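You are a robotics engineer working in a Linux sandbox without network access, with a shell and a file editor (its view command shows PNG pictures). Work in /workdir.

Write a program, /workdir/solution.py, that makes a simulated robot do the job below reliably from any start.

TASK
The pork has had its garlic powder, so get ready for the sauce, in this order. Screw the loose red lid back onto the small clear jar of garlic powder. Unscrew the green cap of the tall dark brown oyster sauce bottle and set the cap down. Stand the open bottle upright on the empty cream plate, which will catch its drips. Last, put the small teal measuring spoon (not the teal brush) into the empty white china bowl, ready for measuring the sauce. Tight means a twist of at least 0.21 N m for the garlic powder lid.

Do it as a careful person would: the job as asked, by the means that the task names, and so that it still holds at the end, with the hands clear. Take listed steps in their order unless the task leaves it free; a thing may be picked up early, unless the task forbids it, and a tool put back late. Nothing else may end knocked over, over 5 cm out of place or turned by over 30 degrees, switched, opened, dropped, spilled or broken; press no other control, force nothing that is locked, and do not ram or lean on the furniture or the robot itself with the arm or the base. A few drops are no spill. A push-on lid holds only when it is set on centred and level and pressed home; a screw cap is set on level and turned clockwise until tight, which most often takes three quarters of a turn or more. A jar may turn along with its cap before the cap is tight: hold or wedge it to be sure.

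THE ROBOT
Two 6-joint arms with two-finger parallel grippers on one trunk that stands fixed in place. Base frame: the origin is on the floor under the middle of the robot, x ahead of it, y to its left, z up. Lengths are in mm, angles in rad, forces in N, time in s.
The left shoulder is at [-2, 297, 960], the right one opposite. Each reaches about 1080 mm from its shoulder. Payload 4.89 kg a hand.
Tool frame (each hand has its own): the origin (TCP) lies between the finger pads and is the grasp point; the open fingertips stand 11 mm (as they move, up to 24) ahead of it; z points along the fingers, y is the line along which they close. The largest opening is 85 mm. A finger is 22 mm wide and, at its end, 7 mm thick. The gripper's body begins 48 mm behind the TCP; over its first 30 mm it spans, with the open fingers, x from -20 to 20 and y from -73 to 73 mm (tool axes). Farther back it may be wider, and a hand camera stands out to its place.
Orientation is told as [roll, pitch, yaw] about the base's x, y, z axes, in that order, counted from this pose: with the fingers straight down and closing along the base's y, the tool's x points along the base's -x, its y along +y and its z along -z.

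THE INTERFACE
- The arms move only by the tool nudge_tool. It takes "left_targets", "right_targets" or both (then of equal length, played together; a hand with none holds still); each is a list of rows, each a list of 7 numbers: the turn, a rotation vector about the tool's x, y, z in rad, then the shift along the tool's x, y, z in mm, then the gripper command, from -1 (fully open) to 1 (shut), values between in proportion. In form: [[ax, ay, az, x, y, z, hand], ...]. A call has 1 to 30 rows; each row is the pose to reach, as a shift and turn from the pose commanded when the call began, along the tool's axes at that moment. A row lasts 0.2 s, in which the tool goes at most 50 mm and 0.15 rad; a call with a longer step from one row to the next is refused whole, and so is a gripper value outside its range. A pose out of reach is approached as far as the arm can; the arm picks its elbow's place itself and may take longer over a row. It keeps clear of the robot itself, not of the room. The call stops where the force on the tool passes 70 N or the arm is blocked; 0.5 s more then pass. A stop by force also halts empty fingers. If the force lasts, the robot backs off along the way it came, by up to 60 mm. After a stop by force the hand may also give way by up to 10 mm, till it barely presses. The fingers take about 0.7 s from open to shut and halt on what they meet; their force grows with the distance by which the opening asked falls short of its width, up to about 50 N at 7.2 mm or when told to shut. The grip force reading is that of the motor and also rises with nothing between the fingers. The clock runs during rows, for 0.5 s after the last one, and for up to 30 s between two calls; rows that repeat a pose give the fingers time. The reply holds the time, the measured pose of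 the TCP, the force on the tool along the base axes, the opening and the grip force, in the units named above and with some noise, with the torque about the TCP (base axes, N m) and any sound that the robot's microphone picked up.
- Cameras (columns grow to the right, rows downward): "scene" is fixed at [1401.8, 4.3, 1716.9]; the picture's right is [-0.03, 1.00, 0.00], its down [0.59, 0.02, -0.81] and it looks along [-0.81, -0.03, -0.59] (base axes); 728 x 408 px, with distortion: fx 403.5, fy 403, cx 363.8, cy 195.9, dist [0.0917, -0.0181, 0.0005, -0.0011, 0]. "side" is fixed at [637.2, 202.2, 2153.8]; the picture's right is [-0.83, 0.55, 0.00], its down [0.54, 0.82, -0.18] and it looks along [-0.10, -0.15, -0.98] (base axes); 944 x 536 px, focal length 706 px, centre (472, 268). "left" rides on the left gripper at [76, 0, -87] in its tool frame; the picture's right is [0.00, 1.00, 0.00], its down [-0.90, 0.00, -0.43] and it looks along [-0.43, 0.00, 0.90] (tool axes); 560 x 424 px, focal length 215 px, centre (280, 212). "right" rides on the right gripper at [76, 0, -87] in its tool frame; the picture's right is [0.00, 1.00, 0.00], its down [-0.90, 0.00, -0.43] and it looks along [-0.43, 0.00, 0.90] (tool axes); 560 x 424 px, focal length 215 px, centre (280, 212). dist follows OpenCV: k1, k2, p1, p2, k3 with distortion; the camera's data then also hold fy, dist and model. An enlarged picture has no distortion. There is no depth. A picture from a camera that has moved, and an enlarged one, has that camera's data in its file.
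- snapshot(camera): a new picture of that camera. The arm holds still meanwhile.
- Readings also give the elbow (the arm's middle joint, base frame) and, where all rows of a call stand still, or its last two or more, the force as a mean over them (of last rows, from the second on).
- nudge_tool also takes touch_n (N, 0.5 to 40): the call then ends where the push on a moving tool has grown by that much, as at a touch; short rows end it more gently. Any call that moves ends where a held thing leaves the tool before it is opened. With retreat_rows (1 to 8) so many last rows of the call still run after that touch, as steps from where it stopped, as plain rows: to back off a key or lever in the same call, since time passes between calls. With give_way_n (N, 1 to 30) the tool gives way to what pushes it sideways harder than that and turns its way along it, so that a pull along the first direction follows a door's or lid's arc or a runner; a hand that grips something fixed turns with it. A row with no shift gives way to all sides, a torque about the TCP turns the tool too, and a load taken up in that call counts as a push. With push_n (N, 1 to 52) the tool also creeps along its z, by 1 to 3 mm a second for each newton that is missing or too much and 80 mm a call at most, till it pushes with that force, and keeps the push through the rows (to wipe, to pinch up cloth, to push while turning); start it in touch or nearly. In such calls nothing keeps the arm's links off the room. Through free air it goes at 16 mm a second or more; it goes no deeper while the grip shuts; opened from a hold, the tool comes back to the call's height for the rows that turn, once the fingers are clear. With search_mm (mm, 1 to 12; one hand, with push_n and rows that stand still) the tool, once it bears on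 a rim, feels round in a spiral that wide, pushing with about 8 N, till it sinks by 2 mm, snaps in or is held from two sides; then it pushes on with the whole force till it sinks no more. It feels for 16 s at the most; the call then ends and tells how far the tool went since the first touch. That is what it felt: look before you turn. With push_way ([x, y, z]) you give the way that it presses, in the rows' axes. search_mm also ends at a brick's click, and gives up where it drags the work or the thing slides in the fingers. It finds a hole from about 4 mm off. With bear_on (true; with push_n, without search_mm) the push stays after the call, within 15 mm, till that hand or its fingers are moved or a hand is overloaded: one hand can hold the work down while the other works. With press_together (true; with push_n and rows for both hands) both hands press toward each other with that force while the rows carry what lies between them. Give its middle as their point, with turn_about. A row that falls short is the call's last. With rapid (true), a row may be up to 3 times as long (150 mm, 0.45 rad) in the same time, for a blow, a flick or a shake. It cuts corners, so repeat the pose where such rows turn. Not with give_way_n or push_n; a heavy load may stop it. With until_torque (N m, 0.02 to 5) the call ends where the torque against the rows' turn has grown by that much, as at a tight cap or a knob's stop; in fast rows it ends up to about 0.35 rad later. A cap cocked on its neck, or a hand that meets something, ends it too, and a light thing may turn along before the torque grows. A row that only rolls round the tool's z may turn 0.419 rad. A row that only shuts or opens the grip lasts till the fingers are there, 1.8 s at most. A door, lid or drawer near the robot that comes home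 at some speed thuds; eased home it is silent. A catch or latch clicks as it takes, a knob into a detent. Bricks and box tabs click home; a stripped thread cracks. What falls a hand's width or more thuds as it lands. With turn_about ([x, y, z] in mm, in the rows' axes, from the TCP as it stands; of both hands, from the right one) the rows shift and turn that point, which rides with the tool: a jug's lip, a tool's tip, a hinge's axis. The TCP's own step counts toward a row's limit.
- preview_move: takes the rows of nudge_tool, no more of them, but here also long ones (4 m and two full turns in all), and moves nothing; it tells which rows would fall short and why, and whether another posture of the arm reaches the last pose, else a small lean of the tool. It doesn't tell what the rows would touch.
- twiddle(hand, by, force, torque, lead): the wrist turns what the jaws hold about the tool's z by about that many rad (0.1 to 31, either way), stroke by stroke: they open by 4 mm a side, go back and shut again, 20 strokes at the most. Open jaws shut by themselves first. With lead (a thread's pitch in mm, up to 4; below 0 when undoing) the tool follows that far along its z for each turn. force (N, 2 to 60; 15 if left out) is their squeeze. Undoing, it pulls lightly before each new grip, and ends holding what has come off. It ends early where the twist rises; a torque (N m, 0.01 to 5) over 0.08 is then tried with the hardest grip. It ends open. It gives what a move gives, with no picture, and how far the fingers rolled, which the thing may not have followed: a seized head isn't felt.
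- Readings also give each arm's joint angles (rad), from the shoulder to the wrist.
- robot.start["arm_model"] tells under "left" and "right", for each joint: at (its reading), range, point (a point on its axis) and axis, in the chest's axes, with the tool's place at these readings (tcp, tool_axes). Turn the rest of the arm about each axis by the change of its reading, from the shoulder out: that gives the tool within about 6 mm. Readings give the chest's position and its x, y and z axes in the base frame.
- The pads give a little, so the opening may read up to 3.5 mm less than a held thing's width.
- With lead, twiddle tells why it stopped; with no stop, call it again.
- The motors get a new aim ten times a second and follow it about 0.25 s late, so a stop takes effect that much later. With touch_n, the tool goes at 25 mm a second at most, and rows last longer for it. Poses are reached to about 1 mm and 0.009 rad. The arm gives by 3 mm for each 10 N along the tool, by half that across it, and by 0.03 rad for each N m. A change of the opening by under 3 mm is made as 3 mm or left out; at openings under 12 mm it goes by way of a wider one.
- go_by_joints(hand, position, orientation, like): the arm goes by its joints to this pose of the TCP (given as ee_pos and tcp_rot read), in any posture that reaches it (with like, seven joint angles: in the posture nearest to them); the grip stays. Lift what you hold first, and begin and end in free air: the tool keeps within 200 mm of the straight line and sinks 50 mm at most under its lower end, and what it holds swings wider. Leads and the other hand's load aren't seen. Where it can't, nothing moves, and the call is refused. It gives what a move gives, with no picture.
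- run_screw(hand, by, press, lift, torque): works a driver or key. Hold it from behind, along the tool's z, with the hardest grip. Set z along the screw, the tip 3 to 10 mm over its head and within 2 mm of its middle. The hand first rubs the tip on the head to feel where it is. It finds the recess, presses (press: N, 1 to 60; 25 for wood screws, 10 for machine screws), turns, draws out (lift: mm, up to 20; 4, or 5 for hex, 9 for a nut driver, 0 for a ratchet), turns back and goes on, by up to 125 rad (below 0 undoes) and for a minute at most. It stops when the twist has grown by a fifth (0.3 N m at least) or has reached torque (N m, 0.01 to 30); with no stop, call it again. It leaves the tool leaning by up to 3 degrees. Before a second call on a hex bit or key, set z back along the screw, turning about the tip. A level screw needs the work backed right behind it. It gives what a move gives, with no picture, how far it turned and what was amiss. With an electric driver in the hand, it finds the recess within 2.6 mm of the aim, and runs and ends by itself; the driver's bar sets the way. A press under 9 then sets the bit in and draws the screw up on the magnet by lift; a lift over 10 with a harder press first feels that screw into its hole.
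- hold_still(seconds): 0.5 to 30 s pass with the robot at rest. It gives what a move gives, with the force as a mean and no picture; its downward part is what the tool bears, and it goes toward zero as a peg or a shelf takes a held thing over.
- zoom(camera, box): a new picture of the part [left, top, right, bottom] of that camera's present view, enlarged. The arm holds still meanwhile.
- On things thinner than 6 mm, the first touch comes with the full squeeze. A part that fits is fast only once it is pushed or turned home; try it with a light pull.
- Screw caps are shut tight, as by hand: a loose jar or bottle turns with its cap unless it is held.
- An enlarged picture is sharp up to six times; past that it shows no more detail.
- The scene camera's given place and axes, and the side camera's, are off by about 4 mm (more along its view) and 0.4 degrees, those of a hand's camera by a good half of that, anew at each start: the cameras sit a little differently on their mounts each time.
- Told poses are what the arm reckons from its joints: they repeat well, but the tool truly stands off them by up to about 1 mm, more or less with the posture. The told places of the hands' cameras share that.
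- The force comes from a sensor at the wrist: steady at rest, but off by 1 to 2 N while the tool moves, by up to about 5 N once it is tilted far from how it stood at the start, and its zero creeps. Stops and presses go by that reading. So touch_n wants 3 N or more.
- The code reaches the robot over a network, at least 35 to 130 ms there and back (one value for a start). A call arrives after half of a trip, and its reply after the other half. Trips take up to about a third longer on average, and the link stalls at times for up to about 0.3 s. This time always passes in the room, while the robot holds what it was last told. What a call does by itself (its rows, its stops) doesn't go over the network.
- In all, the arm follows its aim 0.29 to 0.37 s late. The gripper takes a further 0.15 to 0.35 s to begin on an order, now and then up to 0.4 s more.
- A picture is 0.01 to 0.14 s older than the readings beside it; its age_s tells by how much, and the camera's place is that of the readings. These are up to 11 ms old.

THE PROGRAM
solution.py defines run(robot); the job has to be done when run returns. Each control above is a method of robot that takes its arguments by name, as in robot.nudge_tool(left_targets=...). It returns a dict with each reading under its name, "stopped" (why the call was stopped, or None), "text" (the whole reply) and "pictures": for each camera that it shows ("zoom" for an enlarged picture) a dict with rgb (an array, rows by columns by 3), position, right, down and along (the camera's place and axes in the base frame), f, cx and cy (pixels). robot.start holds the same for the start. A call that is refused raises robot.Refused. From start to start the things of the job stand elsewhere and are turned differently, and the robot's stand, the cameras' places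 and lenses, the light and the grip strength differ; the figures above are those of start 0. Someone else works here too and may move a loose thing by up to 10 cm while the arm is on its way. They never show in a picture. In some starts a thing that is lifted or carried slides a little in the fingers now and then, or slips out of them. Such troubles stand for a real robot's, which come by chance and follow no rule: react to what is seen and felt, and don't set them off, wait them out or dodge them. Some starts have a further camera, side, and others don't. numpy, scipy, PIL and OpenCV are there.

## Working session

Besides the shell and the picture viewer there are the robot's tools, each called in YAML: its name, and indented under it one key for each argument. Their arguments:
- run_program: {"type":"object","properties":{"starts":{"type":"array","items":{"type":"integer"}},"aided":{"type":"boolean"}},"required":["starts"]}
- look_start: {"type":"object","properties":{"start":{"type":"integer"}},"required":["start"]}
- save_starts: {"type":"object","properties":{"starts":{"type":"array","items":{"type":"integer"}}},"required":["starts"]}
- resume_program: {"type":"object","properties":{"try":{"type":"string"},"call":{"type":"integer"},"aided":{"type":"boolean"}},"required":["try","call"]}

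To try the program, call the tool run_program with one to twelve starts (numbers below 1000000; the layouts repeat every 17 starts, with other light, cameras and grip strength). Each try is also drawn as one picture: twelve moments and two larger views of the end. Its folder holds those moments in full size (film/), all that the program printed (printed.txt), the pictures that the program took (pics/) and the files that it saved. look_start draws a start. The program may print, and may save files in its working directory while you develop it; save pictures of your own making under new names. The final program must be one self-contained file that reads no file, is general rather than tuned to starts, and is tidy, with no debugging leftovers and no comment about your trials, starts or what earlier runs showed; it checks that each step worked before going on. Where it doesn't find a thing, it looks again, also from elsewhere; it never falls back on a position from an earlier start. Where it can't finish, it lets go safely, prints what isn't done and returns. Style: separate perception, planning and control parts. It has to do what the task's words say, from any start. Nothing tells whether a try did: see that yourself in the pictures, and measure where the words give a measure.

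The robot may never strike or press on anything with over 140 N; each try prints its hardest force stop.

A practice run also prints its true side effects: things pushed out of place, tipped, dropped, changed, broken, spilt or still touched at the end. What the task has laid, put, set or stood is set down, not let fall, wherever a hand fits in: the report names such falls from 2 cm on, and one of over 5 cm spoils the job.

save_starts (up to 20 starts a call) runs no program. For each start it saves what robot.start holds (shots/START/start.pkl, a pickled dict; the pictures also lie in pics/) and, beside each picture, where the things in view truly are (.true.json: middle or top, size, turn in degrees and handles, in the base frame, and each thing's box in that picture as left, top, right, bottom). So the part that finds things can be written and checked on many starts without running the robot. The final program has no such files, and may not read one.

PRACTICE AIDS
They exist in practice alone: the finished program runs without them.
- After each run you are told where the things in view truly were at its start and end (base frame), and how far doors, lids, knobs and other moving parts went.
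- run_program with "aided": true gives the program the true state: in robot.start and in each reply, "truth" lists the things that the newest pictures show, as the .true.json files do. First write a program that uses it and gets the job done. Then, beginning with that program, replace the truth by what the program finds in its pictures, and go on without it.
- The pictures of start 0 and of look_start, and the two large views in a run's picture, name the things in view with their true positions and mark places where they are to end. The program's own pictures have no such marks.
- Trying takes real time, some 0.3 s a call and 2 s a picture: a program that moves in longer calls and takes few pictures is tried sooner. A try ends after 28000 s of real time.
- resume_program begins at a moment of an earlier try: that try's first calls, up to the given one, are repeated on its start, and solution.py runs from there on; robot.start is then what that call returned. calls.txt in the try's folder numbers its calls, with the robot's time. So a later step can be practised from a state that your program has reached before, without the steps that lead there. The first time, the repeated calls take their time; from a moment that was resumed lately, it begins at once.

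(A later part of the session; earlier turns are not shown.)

```bash
cd /workdir; mkdir -p dev view; cat > dev/mont.py <<'E'
import sys,cv2,numpy as np
def mont(files,out,cols=2,w=None,labels=None):
    ims=[cv2.imread(f) if isinstance(f,str) else f for f in files]
    if w: ims=[cv2.resize(i,(w,int(i.shape[0]*w/i.shape[1])),interpolation=cv2.INTER_AREA if w<i.shape[1] else cv2.INTER_CUBIC) for i in ims]
    H=max(i.shape[0] for i in ims);W=max(i.shape[1] for i in ims)
    rows=(len(ims)+cols-1)//cols
    M=np.zeros((rows*H,cols*W,3),np.uint8)
    for k,i in enumerate(ims):
        r,c=divmod(k,cols);M[r*H:r*H+i.shape[0],c*W:c*W+i.shape[1]]=i
        if labels: cv2.putText(M,str(labels[k]),(c*W+4,r*H+18),0,0.6,(0,255,255),2)
    cv2.imwrite(out,M)
if __name__=='__main__':
    mont(sys.argv[4:],sys.argv[1],int(sys.argv[2]),int(sys.argv[3]) or None,labels=[f.split('/')[-1][:-4] for f in sys.argv[4:]])
E
python3 -c "
import sys; sys.path.insert(0,'dev')
from mont import mont
mont([f'shots/{s}/pics/000_scene.png' for s in range(0,6)],'view/a.png',2,labels=range(0,6))
mont([f'shots/{s}/pics/000_scene.png' for s in range(6,12)],'view/b.png',2,labels=range(6,12))
mont([f'shots/{s}/pics/000_scene.png' for s in range(12,17)],'view/c.png',2,labels=range(12,17))
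"
```

```text
(no output)
```

View /workdir/view/a.png

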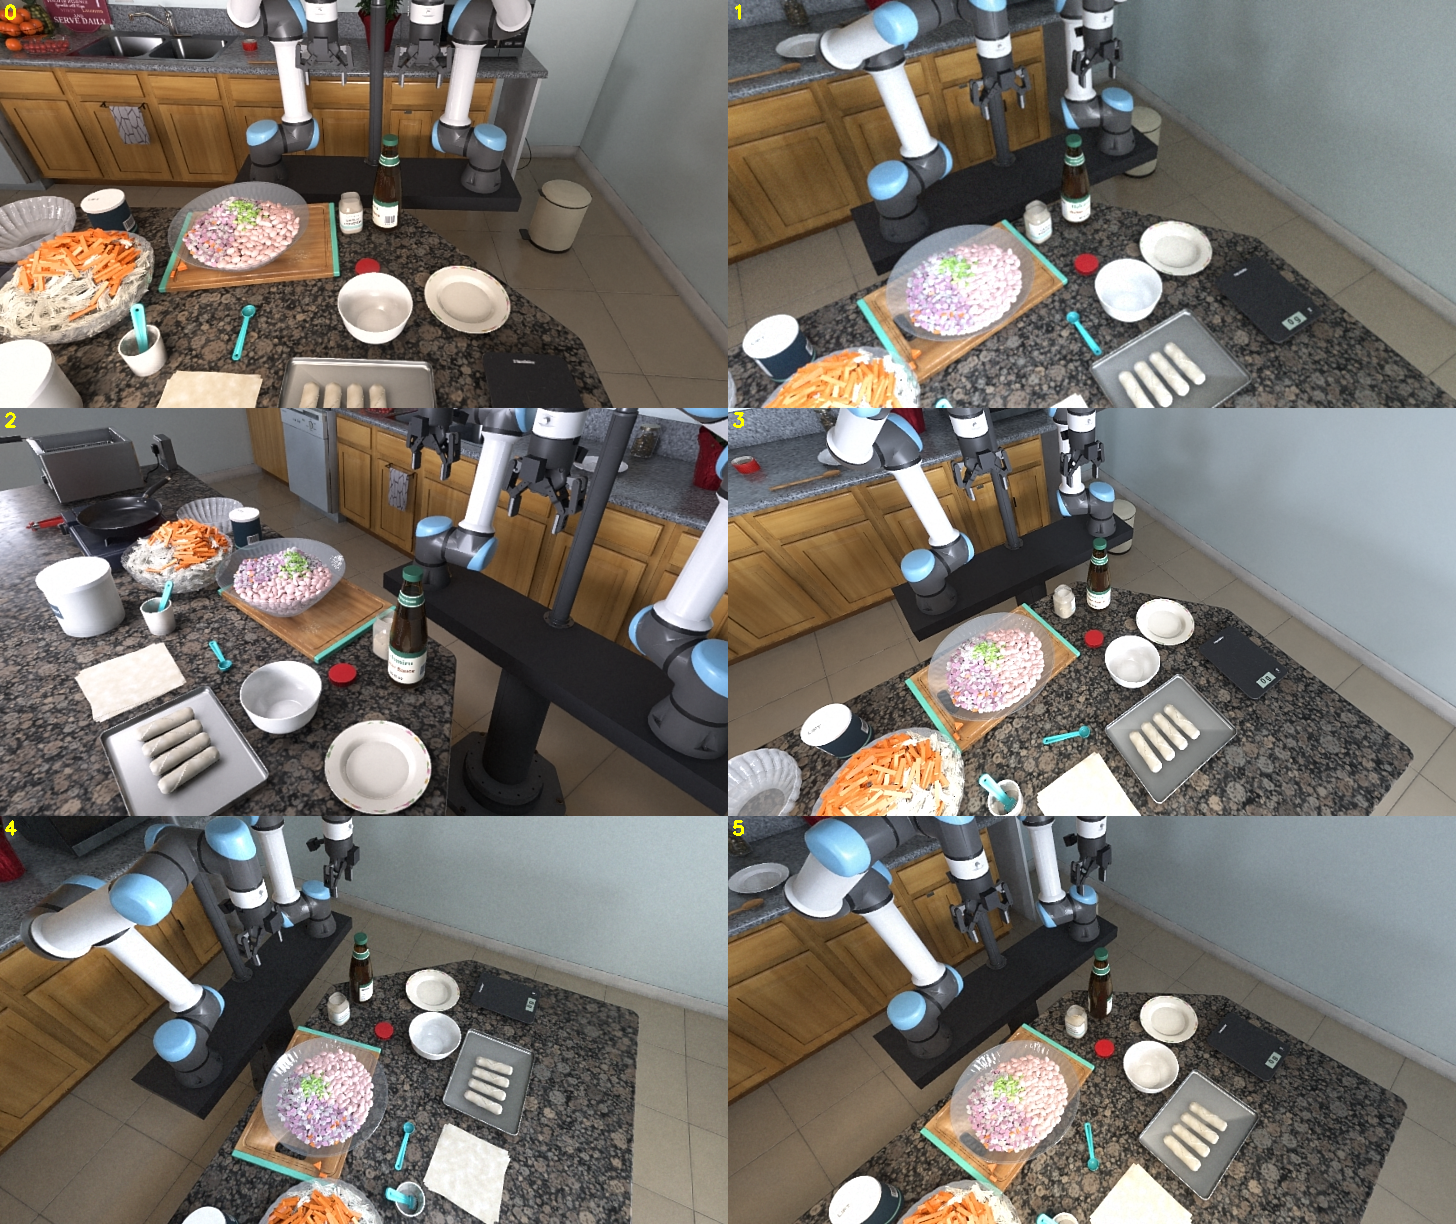

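View /workdir/view/b.png

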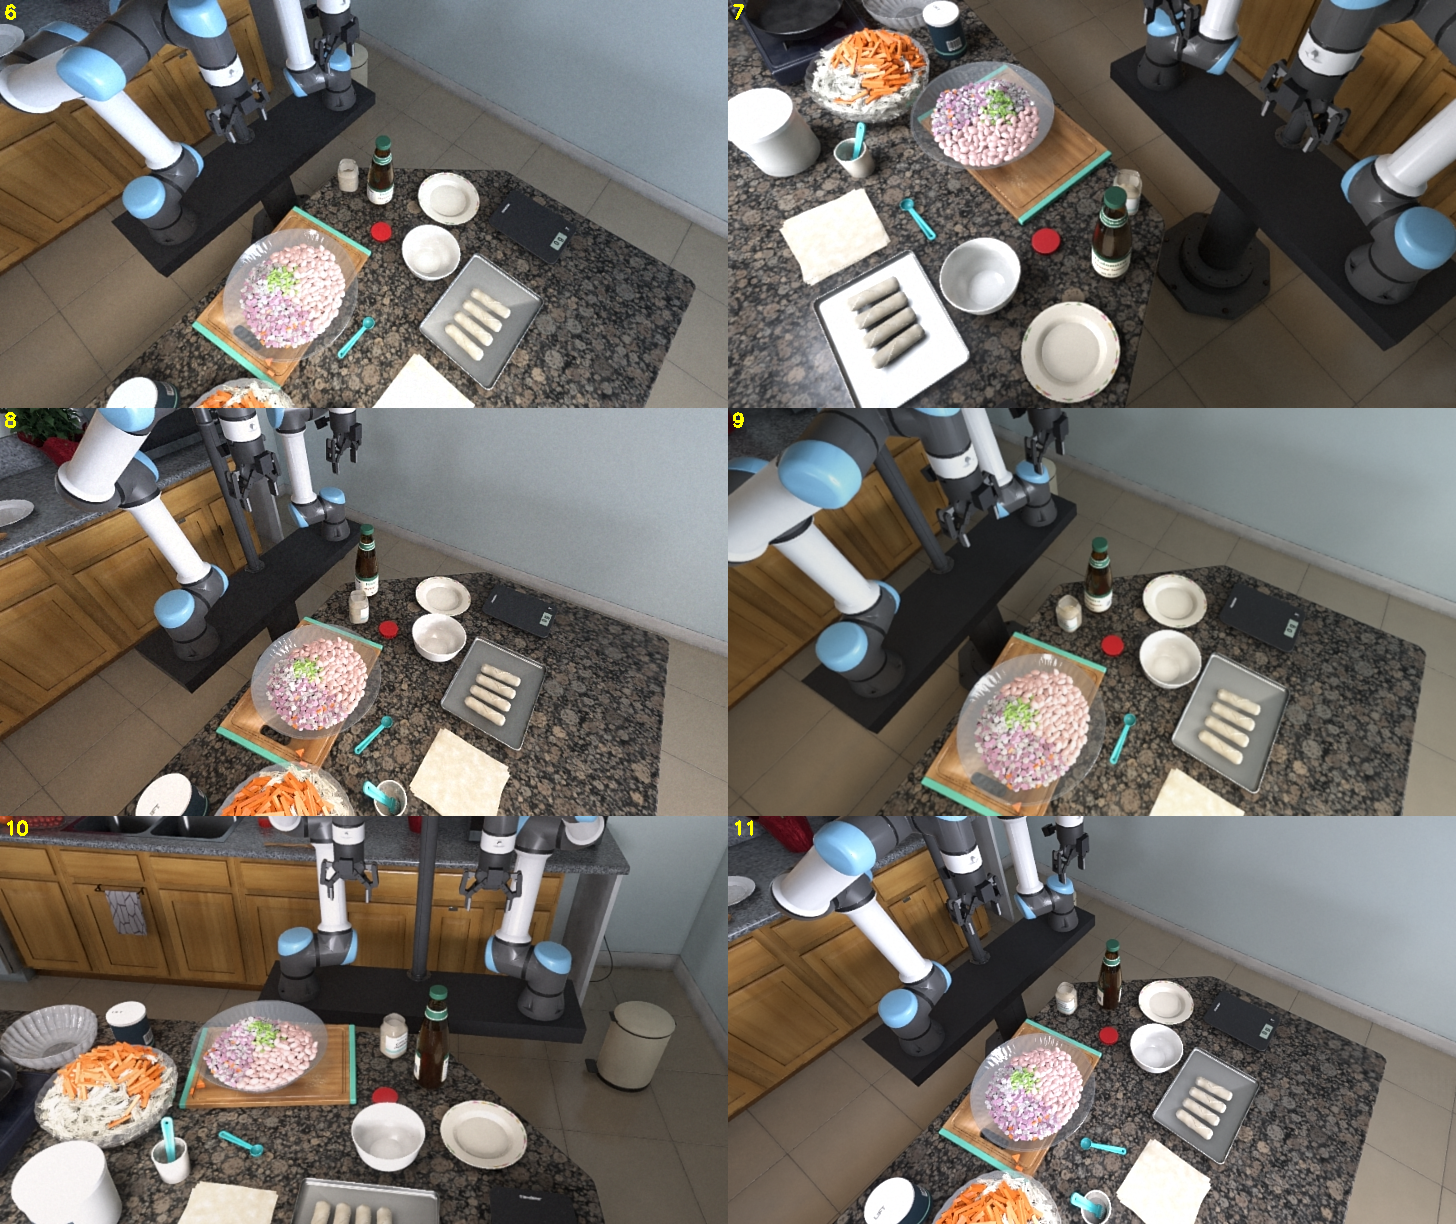

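View /workdir/view/c.png

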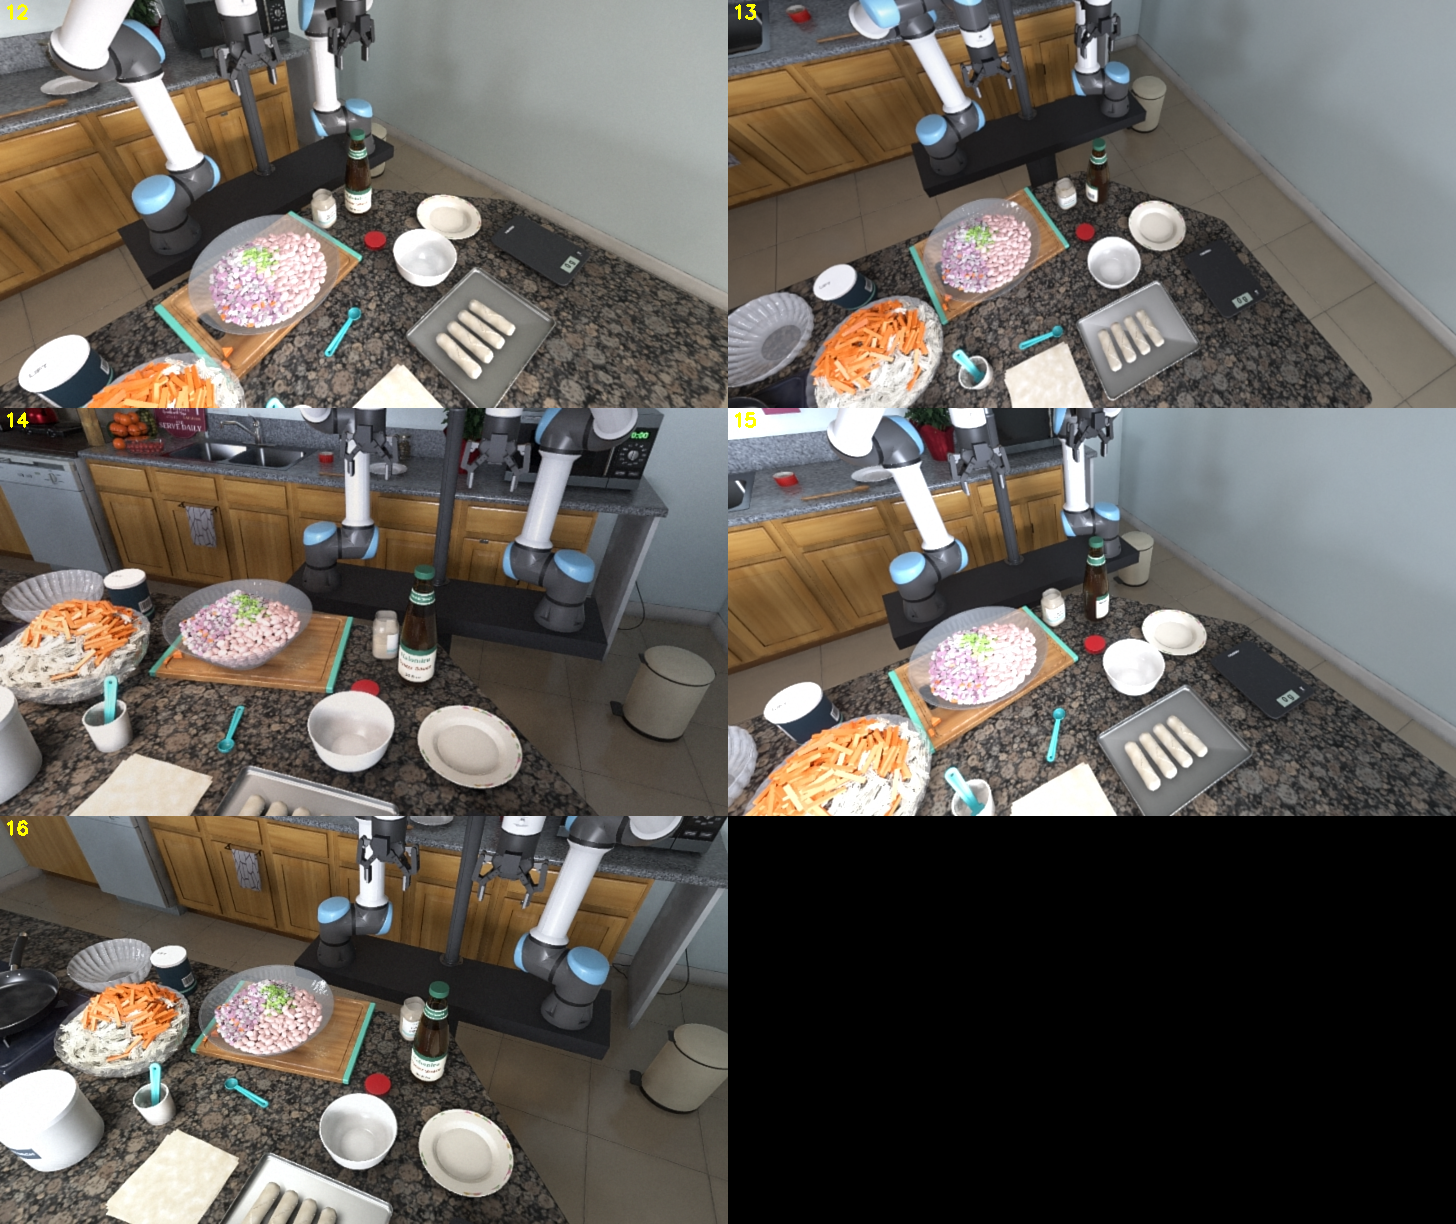

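```bash
cd /workdir; cat > dev/lib0.py <<'E'
import numpy as np, cv2, time, json, pickle
from scipy.spatial.transform import Rotation as Rot
R0=np.diag([-1.,1,-1])
def rpy2R(r): return Rot.from_euler('xyz',r).as_matrix()@R0
def R2rpy(R): return Rot.from_matrix(R@R0).as_euler('xyz')
def Rz(a): return Rot.from_rotvec([0,0,a]).as_matrix()
def project(pic,P):
    P=np.atleast_2d(P)-pic['position']
    x=P@pic['right']/(P@pic['along']); y=P@pic['down']/(P@pic['along'])
    if pic.get('dist') is not None:
        k1,k2,p1,p2,k3=pic['dist']; r=x*x+y*y; g=1+k1*r+k2*r*r+k3*r**3
        x,y=x*g+2*p1*x*y+p2*(r+2*x*x),y*g+p1*(r+2*y*y)+2*p2*x*y
    return np.c_[pic['cx']+pic['f']*x,pic['cy']+pic.get('fy',pic['f'])*y]
class Bot:
    def __init__(s,robot):
        s.r=robot; s.last=robot.start; s.grip={'left':-1.,'right':-1.}; s.truth={}; s.note(robot.start)
    def note(s,rep):
        if 'left_ee_pos' in rep: s.last=rep
        t=rep.get('truth')
        if t:
            for x in (t['things'] if isinstance(t,dict) else t): s.truth[x['name']]=x
        return rep
    def pose(s,h): return np.array(s.last[h+'_ee_pos'],float),rpy2R(s.last[h+'_tcp_rot'])
    def rows(s,h,p,R,grip=None,v=45,w=0.14,n=None):
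        p0,Ra=s.pose(h)
        if p is None: p=p0
        if R is None: R=Ra
        if grip is not None: s.grip[h]=grip
        d=Ra.T@(np.array(p)-p0); rv=Rot.from_matrix(Ra.T@R).as_rotvec()
        n=n or int(max(1,np.ceil(np.linalg.norm(d)/v),np.ceil(np.linalg.norm(rv)/w)))
        return [[*map(float,rv*k/n),*map(float,d*k/n),s.grip[h]] for k in range(1,n+1)]
    def move(s,h,p=None,R=None,grip=None,v=45,w=0.14,n=None,**kw):
        rows=s.rows(h,p,R,grip,v,w,n)
        if len(rows)>30:
            s.note(s.r.nudge_tool(**{h+'_targets':rows[:30]},**kw)); return s.move(h,p,R,grip,v,w,None,**kw)
        rep=s.note(s.r.nudge_tool(**{h+'_targets':rows},**kw))
        s.show(h,rep); return rep
    def show(s,h,rep,tag=''):
        print(tag,h,'t',rep.get('t'),'p',rep[h+'_ee_pos'],'r',rep[h+'_tcp_rot'],'F',rep[h+'_ft_force'],'T',rep[h+'_ft_torque'],'gap',rep[h+'_finger_gap'],rep[h+'_grip_force'],'q',rep[h+'_joint angles'],'STOP',rep['stopped'])
    def snap(s,c):
        return s.note(s.r.snapshot(camera=c))['pictures'][c]
    def zoom(s,c,pic,P,half):
        u,v=project(pic,P)[0]; H,W=pic['rgb'].shape[:2]
        box=[int(max(0,u-half)),int(max(0,v-half)),int(min(W,u+half)),int(min(H,v+half))]
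        rep=s.note(s.r.zoom(camera=c,box=box)); z=rep['pictures']['zoom']
        print('zoom',c,box,z['rgb'].shape,z['f'],z['cx'],z['cy'])
        return z
E
cat > dev/e1.py <<'E'
def run(robot):
    import os
    print(os.getcwd(), os.listdir('.'), os.path.exists('/workdir/dev'))
    b=Bot(robot)
    print(robot.start.get('truth'))
    jar=np.array(b.truth['garlic powder jar']['centre']); bot=np.array(b.truth['oyster sauce bottle']['centre']); sp=np.array(b.truth['teal measuring spoon']['centre'])
    sc=robot.start['pictures']['scene']
    b.zoom('scene',sc,jar,30); b.zoom('scene',sc,bot,60)
    rep=robot.zoom(camera='scene',box=[300,150,420,300]); print(rep['text'], rep.keys(), rep['pictures']['zoom']['rgb'].shape)
    rep=b.move('right',[450,-150,1200],R0)
    print(rep['text'],rep.keys(),rep['pictures'].keys())
    p=b.snap('right')
    b.zoom('right',p,jar+[0,0,30],50)
    rep=b.move('right',[650,-80,1100],R0)
    p=b.snap('right')
    b.zoom('right',p,[655,-20,925],50)
    rep=b.move('right',[sp[0],sp[1],1100],R0)
    p=b.snap('right')
    b.zoom('right',p,sp,70)
    rep=b.move('right',[700,-200,1300],R0)
    # side view of the jar and bottle
    a=np.radians(40); 
    Rs=Rz(a)@Rot.from_rotvec([0,-np.radians(65),0]).as_matrix()@Rz(np.pi)@R0
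    print(Rs)
    rep=robot.preview_move(right_targets=b.rows('right',jar+[0,0,0]-200*Rs[:,2],Rs,n=1)); print(rep['text'],rep.keys())
    Rs2=Rz(a)@Rot.from_rotvec([0,-np.radians(65),0]).as_matrix()@R0
    rep=robot.preview_move(right_targets=b.rows('right',jar+[0,0,0]-200*Rs2[:,2],Rs2,n=1)); print(rep['text'],rep.keys())
E
cat dev/lib0.py dev/e1.py > solution.py
```

```text
(no output)
```

run_program:
  starts: [0]
  aided: true

```text
start 0: the program ran to its end; ended at 9 s after 15 calls; force stops 0; side effects: none; picture: runs/002_start0/film.png
truly, at the start (base frame, mm): garlic powder jar middle [485.0, -65.0, 970.0], turned 105.0 degrees; oyster sauce bottle middle [469.0, 41.0, 1061.0], turned -1.0 degrees; flowered plate middle [750.0, 230.0, 926.0], turned 90.0 degrees; teal measuring spoon middle [854.0, -283.0, 917.0], turned 1.0 degrees; white bowl middle [825.0, 10.0, 957.0], turned 90.0 degrees; oyster sauce cap middle [469.0, 41.0, 1204.0], turned -1.0 degrees
truly, at the end (base frame, mm): garlic powder jar middle [485.0, -65.0, 970.0], turned 105.0 degrees; oyster sauce bottle middle [469.0, 41.0, 1061.0], turned -1.0 degrees; flowered plate middle [750.0, 230.0, 926.0], turned 90.0 degrees; teal measuring spoon middle [854.0, -283.0, 917.0], turned 1.0 degrees; white bowl middle [825.0, 10.0, 957.0], turned 90.0 degrees; oyster sauce cap middle [469.0, 41.0, 1204.0], turned -1.0 degrees; frosted glass bowl middle [624.0, -330.0, 992.0], turned 90.0 degrees; cutting board middle [566.0, -322.0, 922.0], turned 98.0 degrees; garlic powder lid middle [660.0, -10.0, 922.0], turned 90.0 degrees
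, -0.084, 0.0, 1.183, 1.101, 1.571, 0.464]
left_elbow: [25.1, 430.1, 1384.1]
right_ee_pos: [449.5, -150.0, 1200.0]
right_tcp_rot: [0.0, 0.004, 0.0]
right_ft_force: [0.5, 0.1, 0.4]
right_ft_torque: [-0.04, 0.08, -0.02]
right_finger_gap: 85.2
right_grip_force: 0.0
right_joint angles: [0.319, -0.077, 0.0, 1.497, 1.417, 1.569, 0.319]
right_elbow: [26.9, -424.1, 1384.1]
right joints allow a turn about the tool's z of: [2.618, -3.316]
chest position: [-0.0, -0.1, 960.0]
chest axes: [[1.0, 0.0, -0.0001], [0.0, 1.0, 0.0], [0.0001, 0.0, 1.0]] dict_keys(['stopped', 'text', 't', 'left_ee_pos', 'left_tcp_rot', 'left_ft_force', 'left_ft_torque', 'left_finger_gap', 'left_grip_force', 'left_joint angles', 'left_elbow', 'right_ee_pos', 'right_tcp_rot', 'right_ft_force', 'right_ft_torque', 'right_finger_gap', 'right_grip_force', 'right_joint angles', 'right_elbow', "right joints allow a turn about the tool's z of", 'chest position', 'chest axes', 'truth', 'pictures']) dict_keys([])
zoom right [290, 145, 390, 245] (424, 560, 3) 913.4 25.6 284.1
 right t 4.2 p [650.9, -80.3, 1100.2] r [0.0, -0.002, 0.0] F [0.4, -0.5, 0.0] T [0.07, 0.05, -0.02] gap 85.2 0.0 q [0.325, 0.426, 0.0, 1.155, 1.585, 1.571, 0.325] STOP None
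zoom right [278, 128, 378, 228] (424, 560, 3) 913.4 76.5 356.2
 right t 6.5 p [853.2, -283.1, 1100.8] r [0.002, -0.005, 0.0] F [0.1, 0.4, -0.2] T [-0.09, 0.02, -0.02] gap 85.2 0.1 q [0.003, 0.824, 0.0, 0.504, 1.333, 1.569, 0.003] STOP None
zoom right [211, 104, 351, 244] (424, 560, 3) 652.5 277.0 327.1
 right t 8.7 p [700.8, -199.3, 1300.3] r [-0.002, -0.002, 0.0] F [1.2, -0.3, -0.3] T [0.06, 0.18, -0.04] gap 85.2 0.1 q [0.133, 0.648, 0.0, 0.253, 0.904, 1.573, 0.134] STOP None
[[ 3.23744371e-01  6.42787610e-01  6.94272044e-01]
 [ 2.71653782e-01 -7.66044443e-01  5.82563416e-01]
 [ 9.06307787e-01 -1.10990693e-16 -4.22618262e-01]]
right hand would fall short: row 1 (row 1: the arm would meet the robot's body; short by 22.0 mm and 0.122 rad; no clear posture reaches the last pose from here; it does with the tool turned by [0.087, 0.07, 0.244] rad about the base axes) dict_keys(['stopped', 'text', 'right hand would fall short', 'truth', 'pictures'])
right hand would fall short: row 1 (row 1: the arm would meet the robot's body; short by 24.0 mm and 0.07 rad; no clear posture reaches the last pose from here; it does with the tool turned by [-0.175, 0.087, -0.175] rad about the base axes) dict_keys(['stopped', 'text', 'right hand would fall short', 'truth', 'pictures'])
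```

```bash
cd /workdir; ls -R runs/002_start0 | head -70; head -c 2500 runs/002_start0/printed.txt; cat runs/002_start0/calls.txt | cut -c1-200; python3 dev/mont.py view/a.png 3 560 runs/002_start0/pics/*zoom.png runs/002_start0/pics/0[01][1-9]_right.png
```

```text
runs/002_start0:
calls.txt
film
film.png
pics
printed.txt
solution.py

runs/002_start0/film:
00_0s.png
01_0s.png
02_0s.png
03_7s.png
04_7s.png
05_7s.png
06_7s.png
07_7s.png
08_7s.png
09_9s.png
10_9s.png
11_9s.png

runs/002_start0/pics:
000_left.json
000_left.png
000_right.json
000_right.png
000_scene.json
000_scene.png
000_side.json
000_side.png
001_zoom.json
001_zoom.png
002_zoom.json
002_zoom.png
003_zoom.json
003_zoom.png
005_right.json
005_right.png
006_zoom.json
006_zoom.png
008_right.json
008_right.png
009_zoom.json
009_zoom.png
012_right.json
012_right.png
013_zoom.json
013_zoom.png
/workdir/runs/002_start0 ['.link', 'solution.py', 'printed.txt', 'pics'] True
[{'name': 'garlic powder jar', 'centre': [485.0, -65.0, 970.0], 'size': [66.0, 66.0, 112.0], 'yaw': 105.0, 'tilt': 0, 'foot_top_z': [914.0, 1026.0]}, {'name': 'oyster sauce bottle', 'centre': [469.0, 41.0, 1061.0], 'size': [84.0, 84.0, 294.0], 'yaw': -1.0, 'tilt': 0, 'foot_top_z': [914.0, 1208.0]}, {'name': 'flowered plate', 'centre': [750.0, 230.0, 926.0], 'size': [200.0, 200.0, 24.0], 'yaw': 90.0, 'tilt': 0, 'foot_top_z': [914.0, 938.0]}, {'name': 'teal measuring spoon', 'centre': [854.0, -283.0, 917.0], 'size': [130.0, 31.0, 14.0], 'yaw': 1.0, 'tilt': 5, 'foot_top_z': [904.0, 930.0], 'handles': [[876.0, -282.0, 919.0]]}, {'name': 'white bowl', 'centre': [825.0, 10.0, 957.0], 'size': [164.0, 160.0, 87.0], 'yaw': 90.0, 'tilt': 0, 'foot_top_z': [914.0, 1001.0]}, {'name': 'oyster sauce cap', 'centre': [469.0, 41.0, 1204.0], 'size': [41.0, 41.0,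 14.0], 'yaw': -1.0, 'tilt': 0, 'foot_top_z': [1197.0, 1211.0]}]
zoom scene [321, 185, 381, 245] (409, 728, 3) 2747.7 450.8 74.3
zoom scene [328, 127, 448, 247] (409, 728, 3) 1375.7 281.9 234.6
2.73 times; it has an f, cx and cy of its own dict_keys(['stopped', 'text', '2.73 times; it has an f, cx and cy of its own', 'truth', 'pictures']) (409, 728, 3)
 right t 1.9 p [449.5, -150.0, 1200.0] r [0.0, 0.004, 0.0] F [0.5, 0.1, 0.4] T [-0.04, 0.08, -0.02] gap 85.2 0.0 q [0.319, -0.077, 0.0, 1.497, 1.417, 1.569, 0.319] STOP None
t: 1.9
left_ee_pos: [370.8, 114.9, 1319.1]
left_tcp_rot: [0.0, -0.002, 0.0]
left_ft_force: [0.1, 0.2, -0.3]
left_ft_torque: [-0.03, 0.01, 0.0]
left_finger_gap: 85.2
left_grip_force: 0.1
left_joint angles: [0.464, -0.084, 0.0, 1.183, 1.101, 1.571, 0.464]
left_elbow: [25.1, 430.1, 1384.1]
right_ee_pos: [449.5, -150.0, 1200.0]
right_tcp_rot: [0.0, 0.004, 0.0]
right_ft_force: [0.5, 0.1, 0.4]
right_ft_torque: [-0.04, 0.08, -0.02]
right_finger_gap: 85.2
right_grip_force: 0.0
right_joint angles: [0.319, -0.077, 0.0, 1.497, 1.417, 1.569, 0.319]
right_elbow: [26.9, -424.1, 1384.1]
right joints allow a turn about the tool's z of: [2.618, -3.316]
chest position: [-0.0, -0.1, 960.0]
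chest axes: [[1.0, 0.0, -0.0001], [0.0, 1.0, 0.0], [0.0001, 0.0, 1.0]] dict_keys(['stopped', 'text', 't', 'left_ee_pos', 'left_tcp_rot', 'left_ft_force', 'left_ft_torque', 'left_finger_gap', 'left_grip_force', 'left_joint angles', 'left_elbow', 'right_ee_pos', 'right_tcp_rot', 'right_ft_force', 'right_ft_torque', 'right_finger_gap', 'right_grip_force', 'ri1 0.1 s zoom
2 0.2 s zoom
3 0.3 s zoom
4 1.9 s nudge_tool
5 1.9 s snapshot
6 2.0 s zoom
7 4.2 s nudge_tool
8 4.3 s snapshot
9 4.3 s zoom
10 6.5 s nudge_tool
11 6.6 s snapshot
12 6.7 s zoom
13 8.7 s nudge_tool
14 8.7 s preview_move
15 8.8 s preview_move
```

View /workdir/view/a.png

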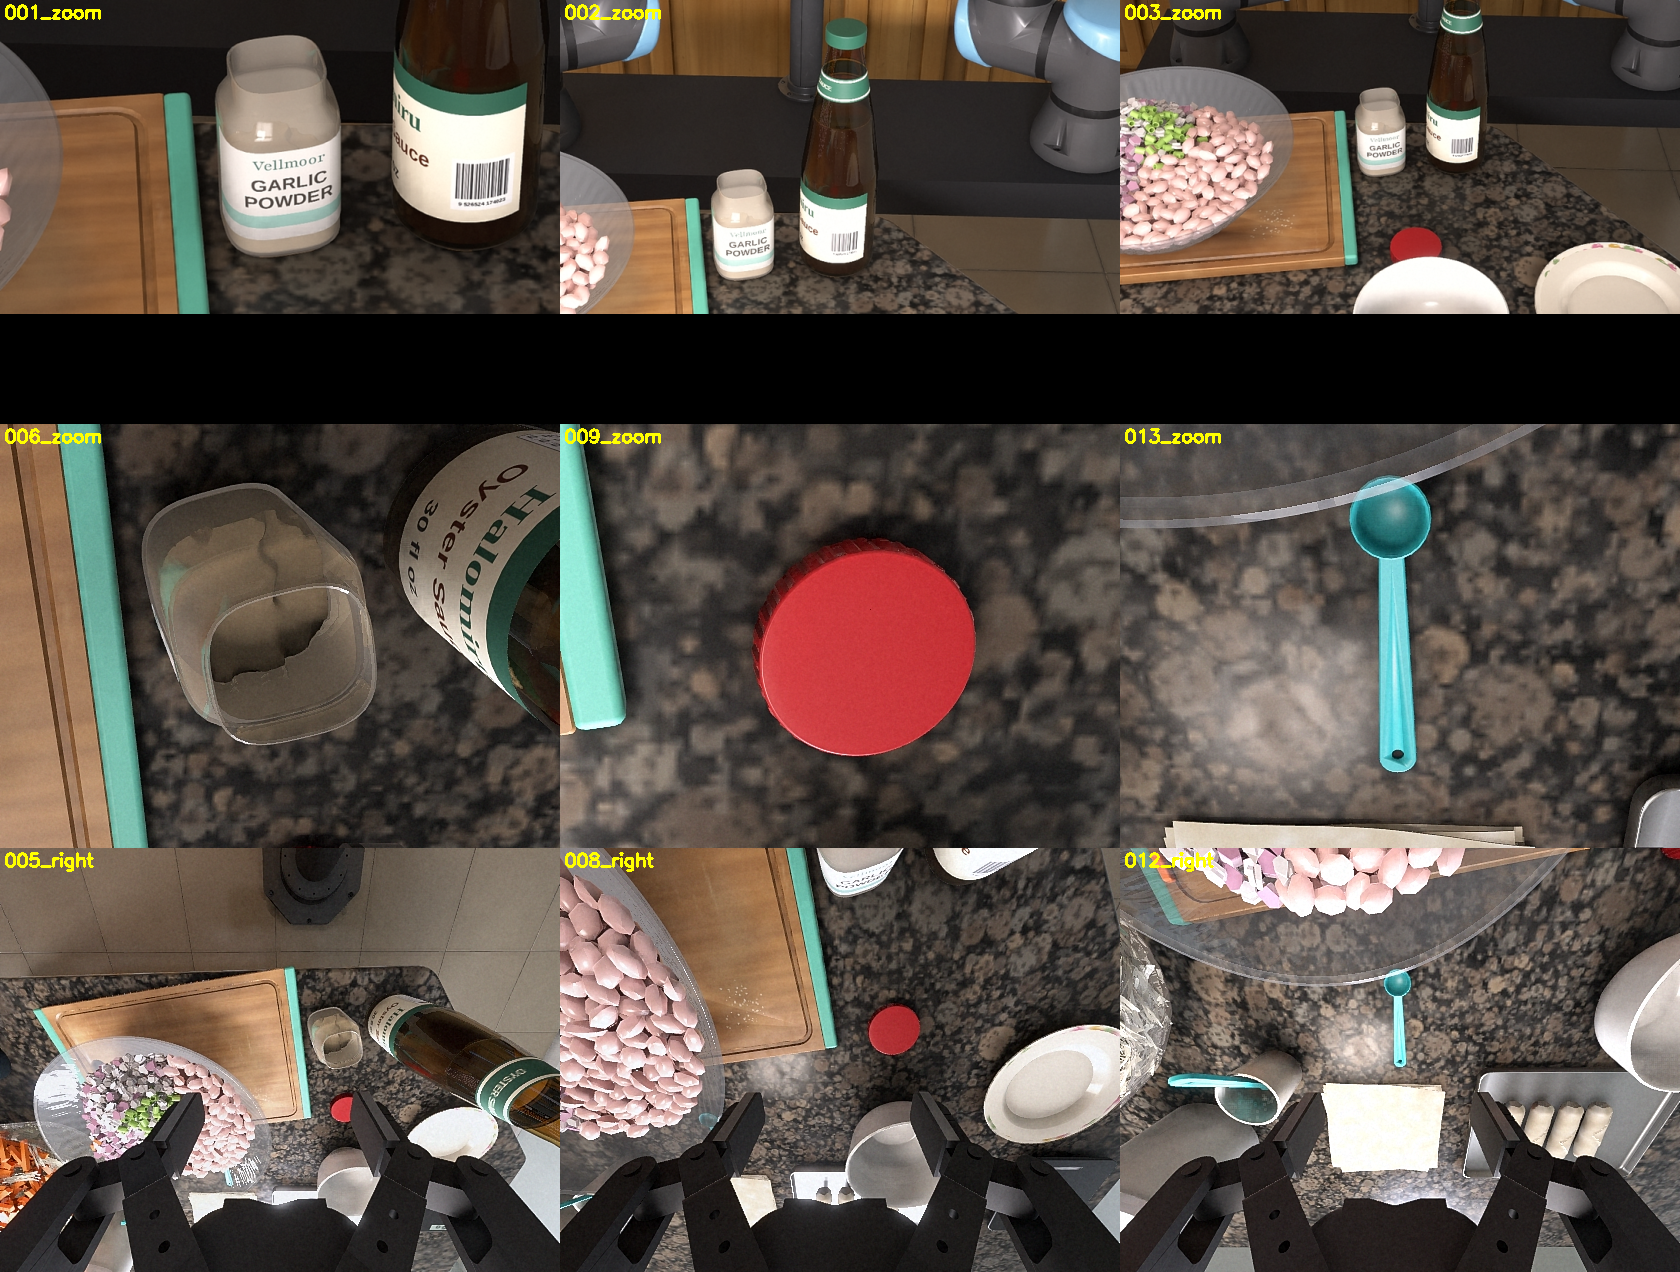

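```bash
cd /workdir
cat > dev/e2.py <<'E'
def tr(b,*names):
    for n in names:
        t=b.truth.get(n); print('   TRUTH',n,t and {k:v for k,v in t.items() if k not in('name','box')})
def still(b,h,g,n=1):
    b.grip[h]=g
    rep=b.note(b.r.nudge_tool(**{h+'_targets':[[0,0,0,0,0,0,g]]*n})); b.show(h,rep,'grip'); return rep
def run(robot):
    b=Bot(robot)
    jar=np.array(b.truth['garlic powder jar']['centre']); bot=np.array(b.truth['oyster sauce bottle']['centre'])
    h='right'
    # left camera watches from the side
    Rs=Rz(np.radians(-20))@Rot.from_rotvec([0,-np.radians(50),0]).as_matrix()@R0
    b.move('left',[420,330,1300],R0)
    b.move(h,[450,-150,1300],R0)
    b.move(h,[660,-100,1280],R0)
    b.move(h,[660,-10,1050],R0)
    p=b.snap(h); tr(b,'garlic powder lid')
    lid=np.array(b.truth['garlic powder lid']['centre'])
    b.move(h,[lid[0],lid[1],945],R0)
    b.move(h,[lid[0],lid[1],934],R0)
    still(b,h,1)
    b.move(h,[lid[0],lid[1],1080],R0)
    p=b.snap(h); tr(b,'garlic powder lid')
    sc=robot.start['pictures']['scene']
    b.zoom('scene',sc,b.pose(h)[0]+[0,0,60],60)
    Rj=Rz(np.radians(135))@R0
    b.move(h,[640,-60,1090],Rj)
    b.zoom('scene',sc,b.pose(h)[0]+[0,0,60],60)
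    b.move(h,[jar[0],jar[1]-30,1090],Rj)
    b.move(h,[jar[0],jar[1],1055],Rj)
    b.move(h,[jar[0],jar[1],1055],Rj)
    b.zoom('scene',sc,[jar[0],jar[1],1020],30); tr(b,'garlic powder lid','garlic powder jar')
    rep=b.move(h,[jar[0],jar[1],1020],Rj,v=3,touch_n=5); print(rep['text'])
    b.zoom('scene',sc,[jar[0],jar[1],1020],30); tr(b,'garlic powder lid','garlic powder jar')
    for k in range(3):
        rep=b.note(robot.nudge_tool(right_targets=[[0,0,0.1*i,0,0,0,1] for i in range(1,6)],push_n=10,until_torque=0.3)); b.show(h,rep); print(rep['text'][:300])
        b.zoom('scene',sc,[jar[0],jar[1],1020],30); tr(b,'garlic powder lid','garlic powder jar')
E
cat dev/lib0.py dev/e2.py > solution.py
```

```text
(no output)
```

run_program:
  starts: [0]
  aided: true

```text
start 0: the program ran to its end; ended at 28 s after 25 calls; force stops 0; side effects: garlic powder/cap is still touched; picture: runs/003_start0/film.png
truly, at the start (base frame, mm): garlic powder jar middle [485.0, -65.0, 970.0], turned 105.0 degrees; oyster sauce bottle middle [469.0, 41.0, 1061.0], turned -1.0 degrees; flowered plate middle [750.0, 230.0, 926.0], turned 90.0 degrees; teal measuring spoon middle [854.0, -283.0, 917.0], turned 1.0 degrees; white bowl middle [825.0, 10.0, 957.0], turned 90.0 degrees; oyster sauce cap middle [469.0, 41.0, 1204.0], turned -1.0 degrees
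truly, at the end (base frame, mm): garlic powder jar middle [486.0, -64.0, 970.0], turned 102.0 degrees; oyster sauce bottle middle [469.0, 41.0, 1061.0], turned -1.0 degrees; flowered plate middle [750.0, 230.0, 926.0], turned 90.0 degrees; teal measuring spoon middle [854.0, -283.0, 917.0], turned 1.0 degrees; white bowl middle [825.0, 10.0, 957.0], turned 90.0 degrees; garlic powder lid middle [486.0, -64.0, 1024.0], turned 139.0 degrees; oyster sauce cap middle [469.0, 41.0, 1204.0], turned -1.0 degrees; cutting board middle [566.0, -322.0, 922.0], turned 98.0 degrees; frosted glass bowl middle [624.0, -330.0, 992.0], turned 90.0 degrees
p [485.6, -64.6, 1035.4] r [-0.002, -0.003, 1.856] F [0.6, 0.8, 1.9] T [-0.03, -0.02, 0.02] gap 64.0 49.5 q [0.45, 0.14, 0.0, 1.698, 1.84, 1.567, -1.405] STOP None
t: 24.7
left_ee_pos: [419.8, 329.9, 1300.0]
left_tcp_rot: [0.0, 0.0, 0.0]
left_ft_force: [-0.1, 0.5, 0.0]
left_ft_torque: [-0.07, -0.02, -0.01]
left_finger_gap: 85.2
left_grip_force: 0.0
left_joint angles: [-0.124, -0.255, 0.0, 1.375, 1.121, 1.571, -0.124]
left_elbow: [-45.1, 400.1, 1370.9]
right_ee
zoom scene [320, 171, 380, 231] (409, 728, 3) 2744.0 457.4 169.6
   TRUTH garlic powder lid {'centre': [485.0, -64.0, 1024.0], 'size': [64.0, 64.0, 16.0], 'yaw': -164.0, 'tilt': 0, 'foot_top_z': [1016.0, 1032.0]}
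   TRUTH garlic powder jar {'centre': [485.0, -64.0, 970.0], 'size': [66.0, 66.0, 112.0], 'yaw': 103.0, 'tilt': 0, 'foot_top_z': [914.0, 1026.0]}
 right t 26.5 p [485.6, -64.7, 1035.0] r [-0.002, -0.003, 1.356] F [-0.3, 0.1, 9.1] T [-0.09, 0.15, 0.04] gap 64.0 50.0 q [0.45, 0.14, 0.0, 1.7, 1.843, 1.569, -0.904] STOP None
t: 26.5
left_ee_pos: [419.6, 329.9, 1300.0]
left_tcp_rot: [0.0, 0.0, 0.0]
left_ft_force: [-0.1, 0.6, 0.3]
left_ft_torque: [-0.08, -0.01, 0.0]
left_finger_gap: 85.2
left_grip_force: 0.0
left_joint angles: [-0.124, -0.255, 0.0, 1.375, 1.121, 1.571, -0.124]
left_elbow: [-45.1, 400.1, 1370.9]
right_ee_p
zoom scene [320, 171, 380, 231] (409, 728, 3) 2744.0 457.4 169.6
   TRUTH garlic powder lid {'centre': [486.0, -64.0, 1024.0], 'size': [64.0, 64.0, 16.0], 'yaw': 168.0, 'tilt': 0, 'foot_top_z': [1016.0, 1032.0]}
   TRUTH garlic powder jar {'centre': [486.0, -64.0, 970.0], 'size': [66.0, 66.0, 112.0], 'yaw': 102.0, 'tilt': 0, 'foot_top_z': [914.0, 1026.0]}
 right t 28.4 p [485.5, -64.6, 1034.6] r [-0.002, -0.003, 0.855] F [-0.8, -0.5, 11.7] T [-0.04, 0.15, 0.05] gap 64.0 49.7 q [0.452, 0.141, 0.0, 1.7, 1.845, 1.571, -0.405] STOP None
t: 28.4
left_ee_pos: [419.5, 329.9, 1300.1]
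left_tcp_rot: [0.0, 0.0, 0.0]
left_ft_force: [-0.3, 0.5, 0.0]
left_ft_torque: [-0.07, -0.04, 0.0]
left_finger_gap: 85.2
left_grip_force: 0.1
left_joint angles: [-0.124, -0.255, 0.0, 1.375, 1.121, 1.571, -0.124]
left_elbow: [-45.1, 400.1, 1370.9]
right_ee_p
zoom scene [320, 171, 380, 231] (409, 728, 3) 2744.0 457.4 169.6
   TRUTH garlic powder lid {'centre': [486.0, -64.0, 1024.0], 'size': [64.0, 64.0, 16.0], 'yaw': 139.0, 'tilt': 0, 'foot_top_z': [1015.0, 1032.0]}
   TRUTH garlic powder jar {'centre': [486.0, -64.0, 970.0], 'size': [66.0, 66.0, 112.0], 'yaw': 102.0, 'tilt': 0, 'foot_top_z': [914.0, 1026.0]}
```

```bash
cd /workdir; R=runs/003_start0; grep -E "^( right|grip|   TRUTH)" $R/printed.txt | cut -c1-220 | head -24; cat $R/calls.txt | tr '\n' ';'; python3 dev/mont.py view/a.png 2 728 $(ls $R/pics/*zoom.png | head -4) $(ls $R/pics/*right.png | tail -1) $(ls $R/pics/*zoom.png | tail -1)
```

```text
 right t 2.9 p [449.8, -150.0, 1299.8] r [0.002, 0.004, -0.001] F [-0.1, 0.4, -0.4] T [-0.09, -0.02, 0.01] gap 85.2 0.1 q [0.318, -0.009, 0.0, 1.168, 1.155, 1.569, 0.318] STOP None
 right t 4.7 p [660.1, -100.4, 1280.7] r [0.0, 0.002, -0.001] F [0.2, 0.3, -0.4] T [-0.07, 0.0, -0.03] gap 85.2 0.1 q [0.291, 0.586, 0.0, 0.422, 1.007, 1.571, 0.291] STOP None
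 right t 6.6 p [661.3, -10.1, 1049.5] r [-0.005, -0.004, 0.0] F [0.7, 0.4, -0.1] T [-0.06, 0.07, -0.03] gap 85.2 0.0 q [0.415, 0.555, 0.0, 1.091, 1.648, 1.576, 0.415] STOP None
   TRUTH garlic powder lid {'centre': [660.0, -10.0, 922.0], 'size': [64.0, 64.0, 16.0], 'yaw': 90.0, 'tilt': 0, 'foot_top_z': [914.0, 930.0]}
 right t 8.1 p [659.8, -10.1, 945.6] r [0.003, 0.0, 0.0] F [0.3, 0.3, 0.5] T [-0.04, 0.0, 0.01] gap 85.2 0.1 q [0.414, 0.604, 0.0, 1.286, 1.89, 1.567, 0.414] STOP None
 right t 9.0 p [660.1, -10.1, 934.0] r [-0.004, -0.002, 0.0] F [0.5, -0.2, 0.0] T [0.0, 0.07, -0.01] gap 85.2 0.0 q [0.415, 0.614, 0.0, 1.297, 1.913, 1.574, 0.415] STOP None
grip right t 11.3 p [660.0, -10.1, 933.6] r [-0.004, -0.002, 0.0] F [0.8, -0.1, -0.2] T [0.0, 0.12, 0.01] gap 64.0 49.4 q [0.415, 0.614, 0.0, 1.299, 1.913, 1.576, 0.415] STOP None
 right t 12.8 p [660.1, -10.8, 1079.8] r [0.007, 0.003, 0.0] F [0.2, 0.1, -1.0] T [0.0, 0.02, -0.04] gap 64.0 49.2 q [0.41, 0.548, 0.0, 1.025, 1.573, 1.564, 0.412] STOP None
   TRUTH garlic powder lid {'centre': [660.0, -10.0, 1069.0], 'size': [64.0, 64.0, 16.0], 'yaw': 90.0, 'tilt': 1, 'foot_top_z': [1060.0, 1077.0]}
 right t 17.2 p [640.3, -59.4, 1089.9] r [0.002, 0.004, 2.356] F [0.3, -0.1, -1.1] T [0.0, 0.05, -0.01] gap 64.0 49.8 q [0.36, 0.433, 0.0, 1.173, 1.606, 1.574, -1.997] STOP None
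 right t 18.8 p [484.6, -95.2, 1089.9] r [0.0, 0.002, 2.358] F [0.6, 0.0, -0.5] T [-0.02, 0.11, 0.0] gap 64.0 49.9 q [0.4, 0.068, 0.0, 1.635, 1.703, 1.573, -1.958] STOP None
 right t 20.0 p [485.0, -65.3, 1055.3] r [0.0, 0.0, 2.358] F [0.1, -0.1, -0.3] T [0.01, -0.01, -0.02] gap 64.0 49.6 q [0.45, 0.129, 0.0, 1.658, 1.787, 1.571, -1.906] STOP None
 right t 20.9 p [485.1, -65.3, 1055.5] r [0.0, 0.0, 2.358] F [0.3, -0.3, -0.2] T [0.02, 0.03, -0.02] gap 64.0 49.3 q [0.45, 0.127, 0.0, 1.658, 1.787, 1.571, -1.906] STOP None
   TRUTH garlic powder lid {'centre': [485.0, -65.0, 1044.0], 'size': [64.0, 64.0, 16.0], 'yaw': -135.0, 'tilt': 0, 'foot_top_z': [1036.0, 1052.0]}
   TRUTH garlic powder jar {'centre': [485.0, -65.0, 970.0], 'size': [66.0, 66.0, 112.0], 'yaw': 105.0, 'tilt': 0, 'foot_top_z': [914.0, 1026.0]}
 right t 22.8 p [485.2, -64.5, 1045.1] r [0.0, 0.0, 2.358] F [0.9, 0.2, 1.6] T [-0.05, 0.07, 0.0] gap 64.0 50.1 q [0.452, 0.136, 0.0, 1.677, 1.812, 1.573, -1.906] STOP stopped in row 6 (right hand): the force on the tool
   TRUTH garlic powder lid {'centre': [485.0, -64.0, 1034.0], 'size': [64.0, 64.0, 16.0], 'yaw': -135.0, 'tilt': 0, 'foot_top_z': [1026.0, 1042.0]}
   TRUTH garlic powder jar {'centre': [485.0, -65.0, 970.0], 'size': [66.0, 66.0, 112.0], 'yaw': 105.0, 'tilt': 0, 'foot_top_z': [914.0, 1026.0]}
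 right t 24.7 p [485.6, -64.6, 1035.4] r [-0.002, -0.003, 1.856] F [0.6, 0.8, 1.9] T [-0.03, -0.02, 0.02] gap 64.0 49.5 q [0.45, 0.14, 0.0, 1.698, 1.84, 1.567, -1.405] STOP None
   TRUTH garlic powder lid {'centre': [485.0, -64.0, 1024.0], 'size': [64.0, 64.0, 16.0], 'yaw': -164.0, 'tilt': 0, 'foot_top_z': [1016.0, 1032.0]}
   TRUTH garlic powder jar {'centre': [485.0, -64.0, 970.0], 'size': [66.0, 66.0, 112.0], 'yaw': 103.0, 'tilt': 0, 'foot_top_z': [914.0, 1026.0]}
 right t 26.5 p [485.6, -64.7, 1035.0] r [-0.002, -0.003, 1.356] F [-0.3, 0.1, 9.1] T [-0.09, 0.15, 0.04] gap 64.0 50.0 q [0.45, 0.14, 0.0, 1.7, 1.843, 1.569, -0.904] STOP None
   TRUTH garlic powder lid {'centre': [486.0, -64.0, 1024.0], 'size': [64.0, 64.0, 16.0], 'yaw': 168.0, 'tilt': 0, 'foot_top_z': [1016.0, 1032.0]}
   TRUTH garlic powder jar {'centre': [486.0, -64.0, 970.0], 'size': [66.0, 66.0, 112.0], 'yaw': 102.0, 'tilt': 0, 'foot_top_z': [914.0, 1026.0]}
1 1.8 s nudge_tool;2 2.9 s nudge_tool;3 4.7 s nudge_tool;4 6.6 s nudge_tool;5 6.7 s snapshot;6 8.1 s nudge_tool;7 9.0 s nudge_tool;8 11.3 s nudge_tool;9 12.8 s nudge_tool;10 12.9 s snapshot;11 13.0 s zoom;12 17.2 s nudge_tool;13 17.3 s zoom;14 18.8 s nudge_tool;15 20.0 s nudge_tool;16 20.9 s nudge_tool;17 21.0 s zoom;18 22.8 s nudge_tool;19 22.9 s zoom;20 24.7 s nudge_tool;21 24.8 s zoom;22 26.5 s nudge_tool;23 26.6 s zoom;24 28.4 s nudge_tool;25 28.4 s zoom;
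```

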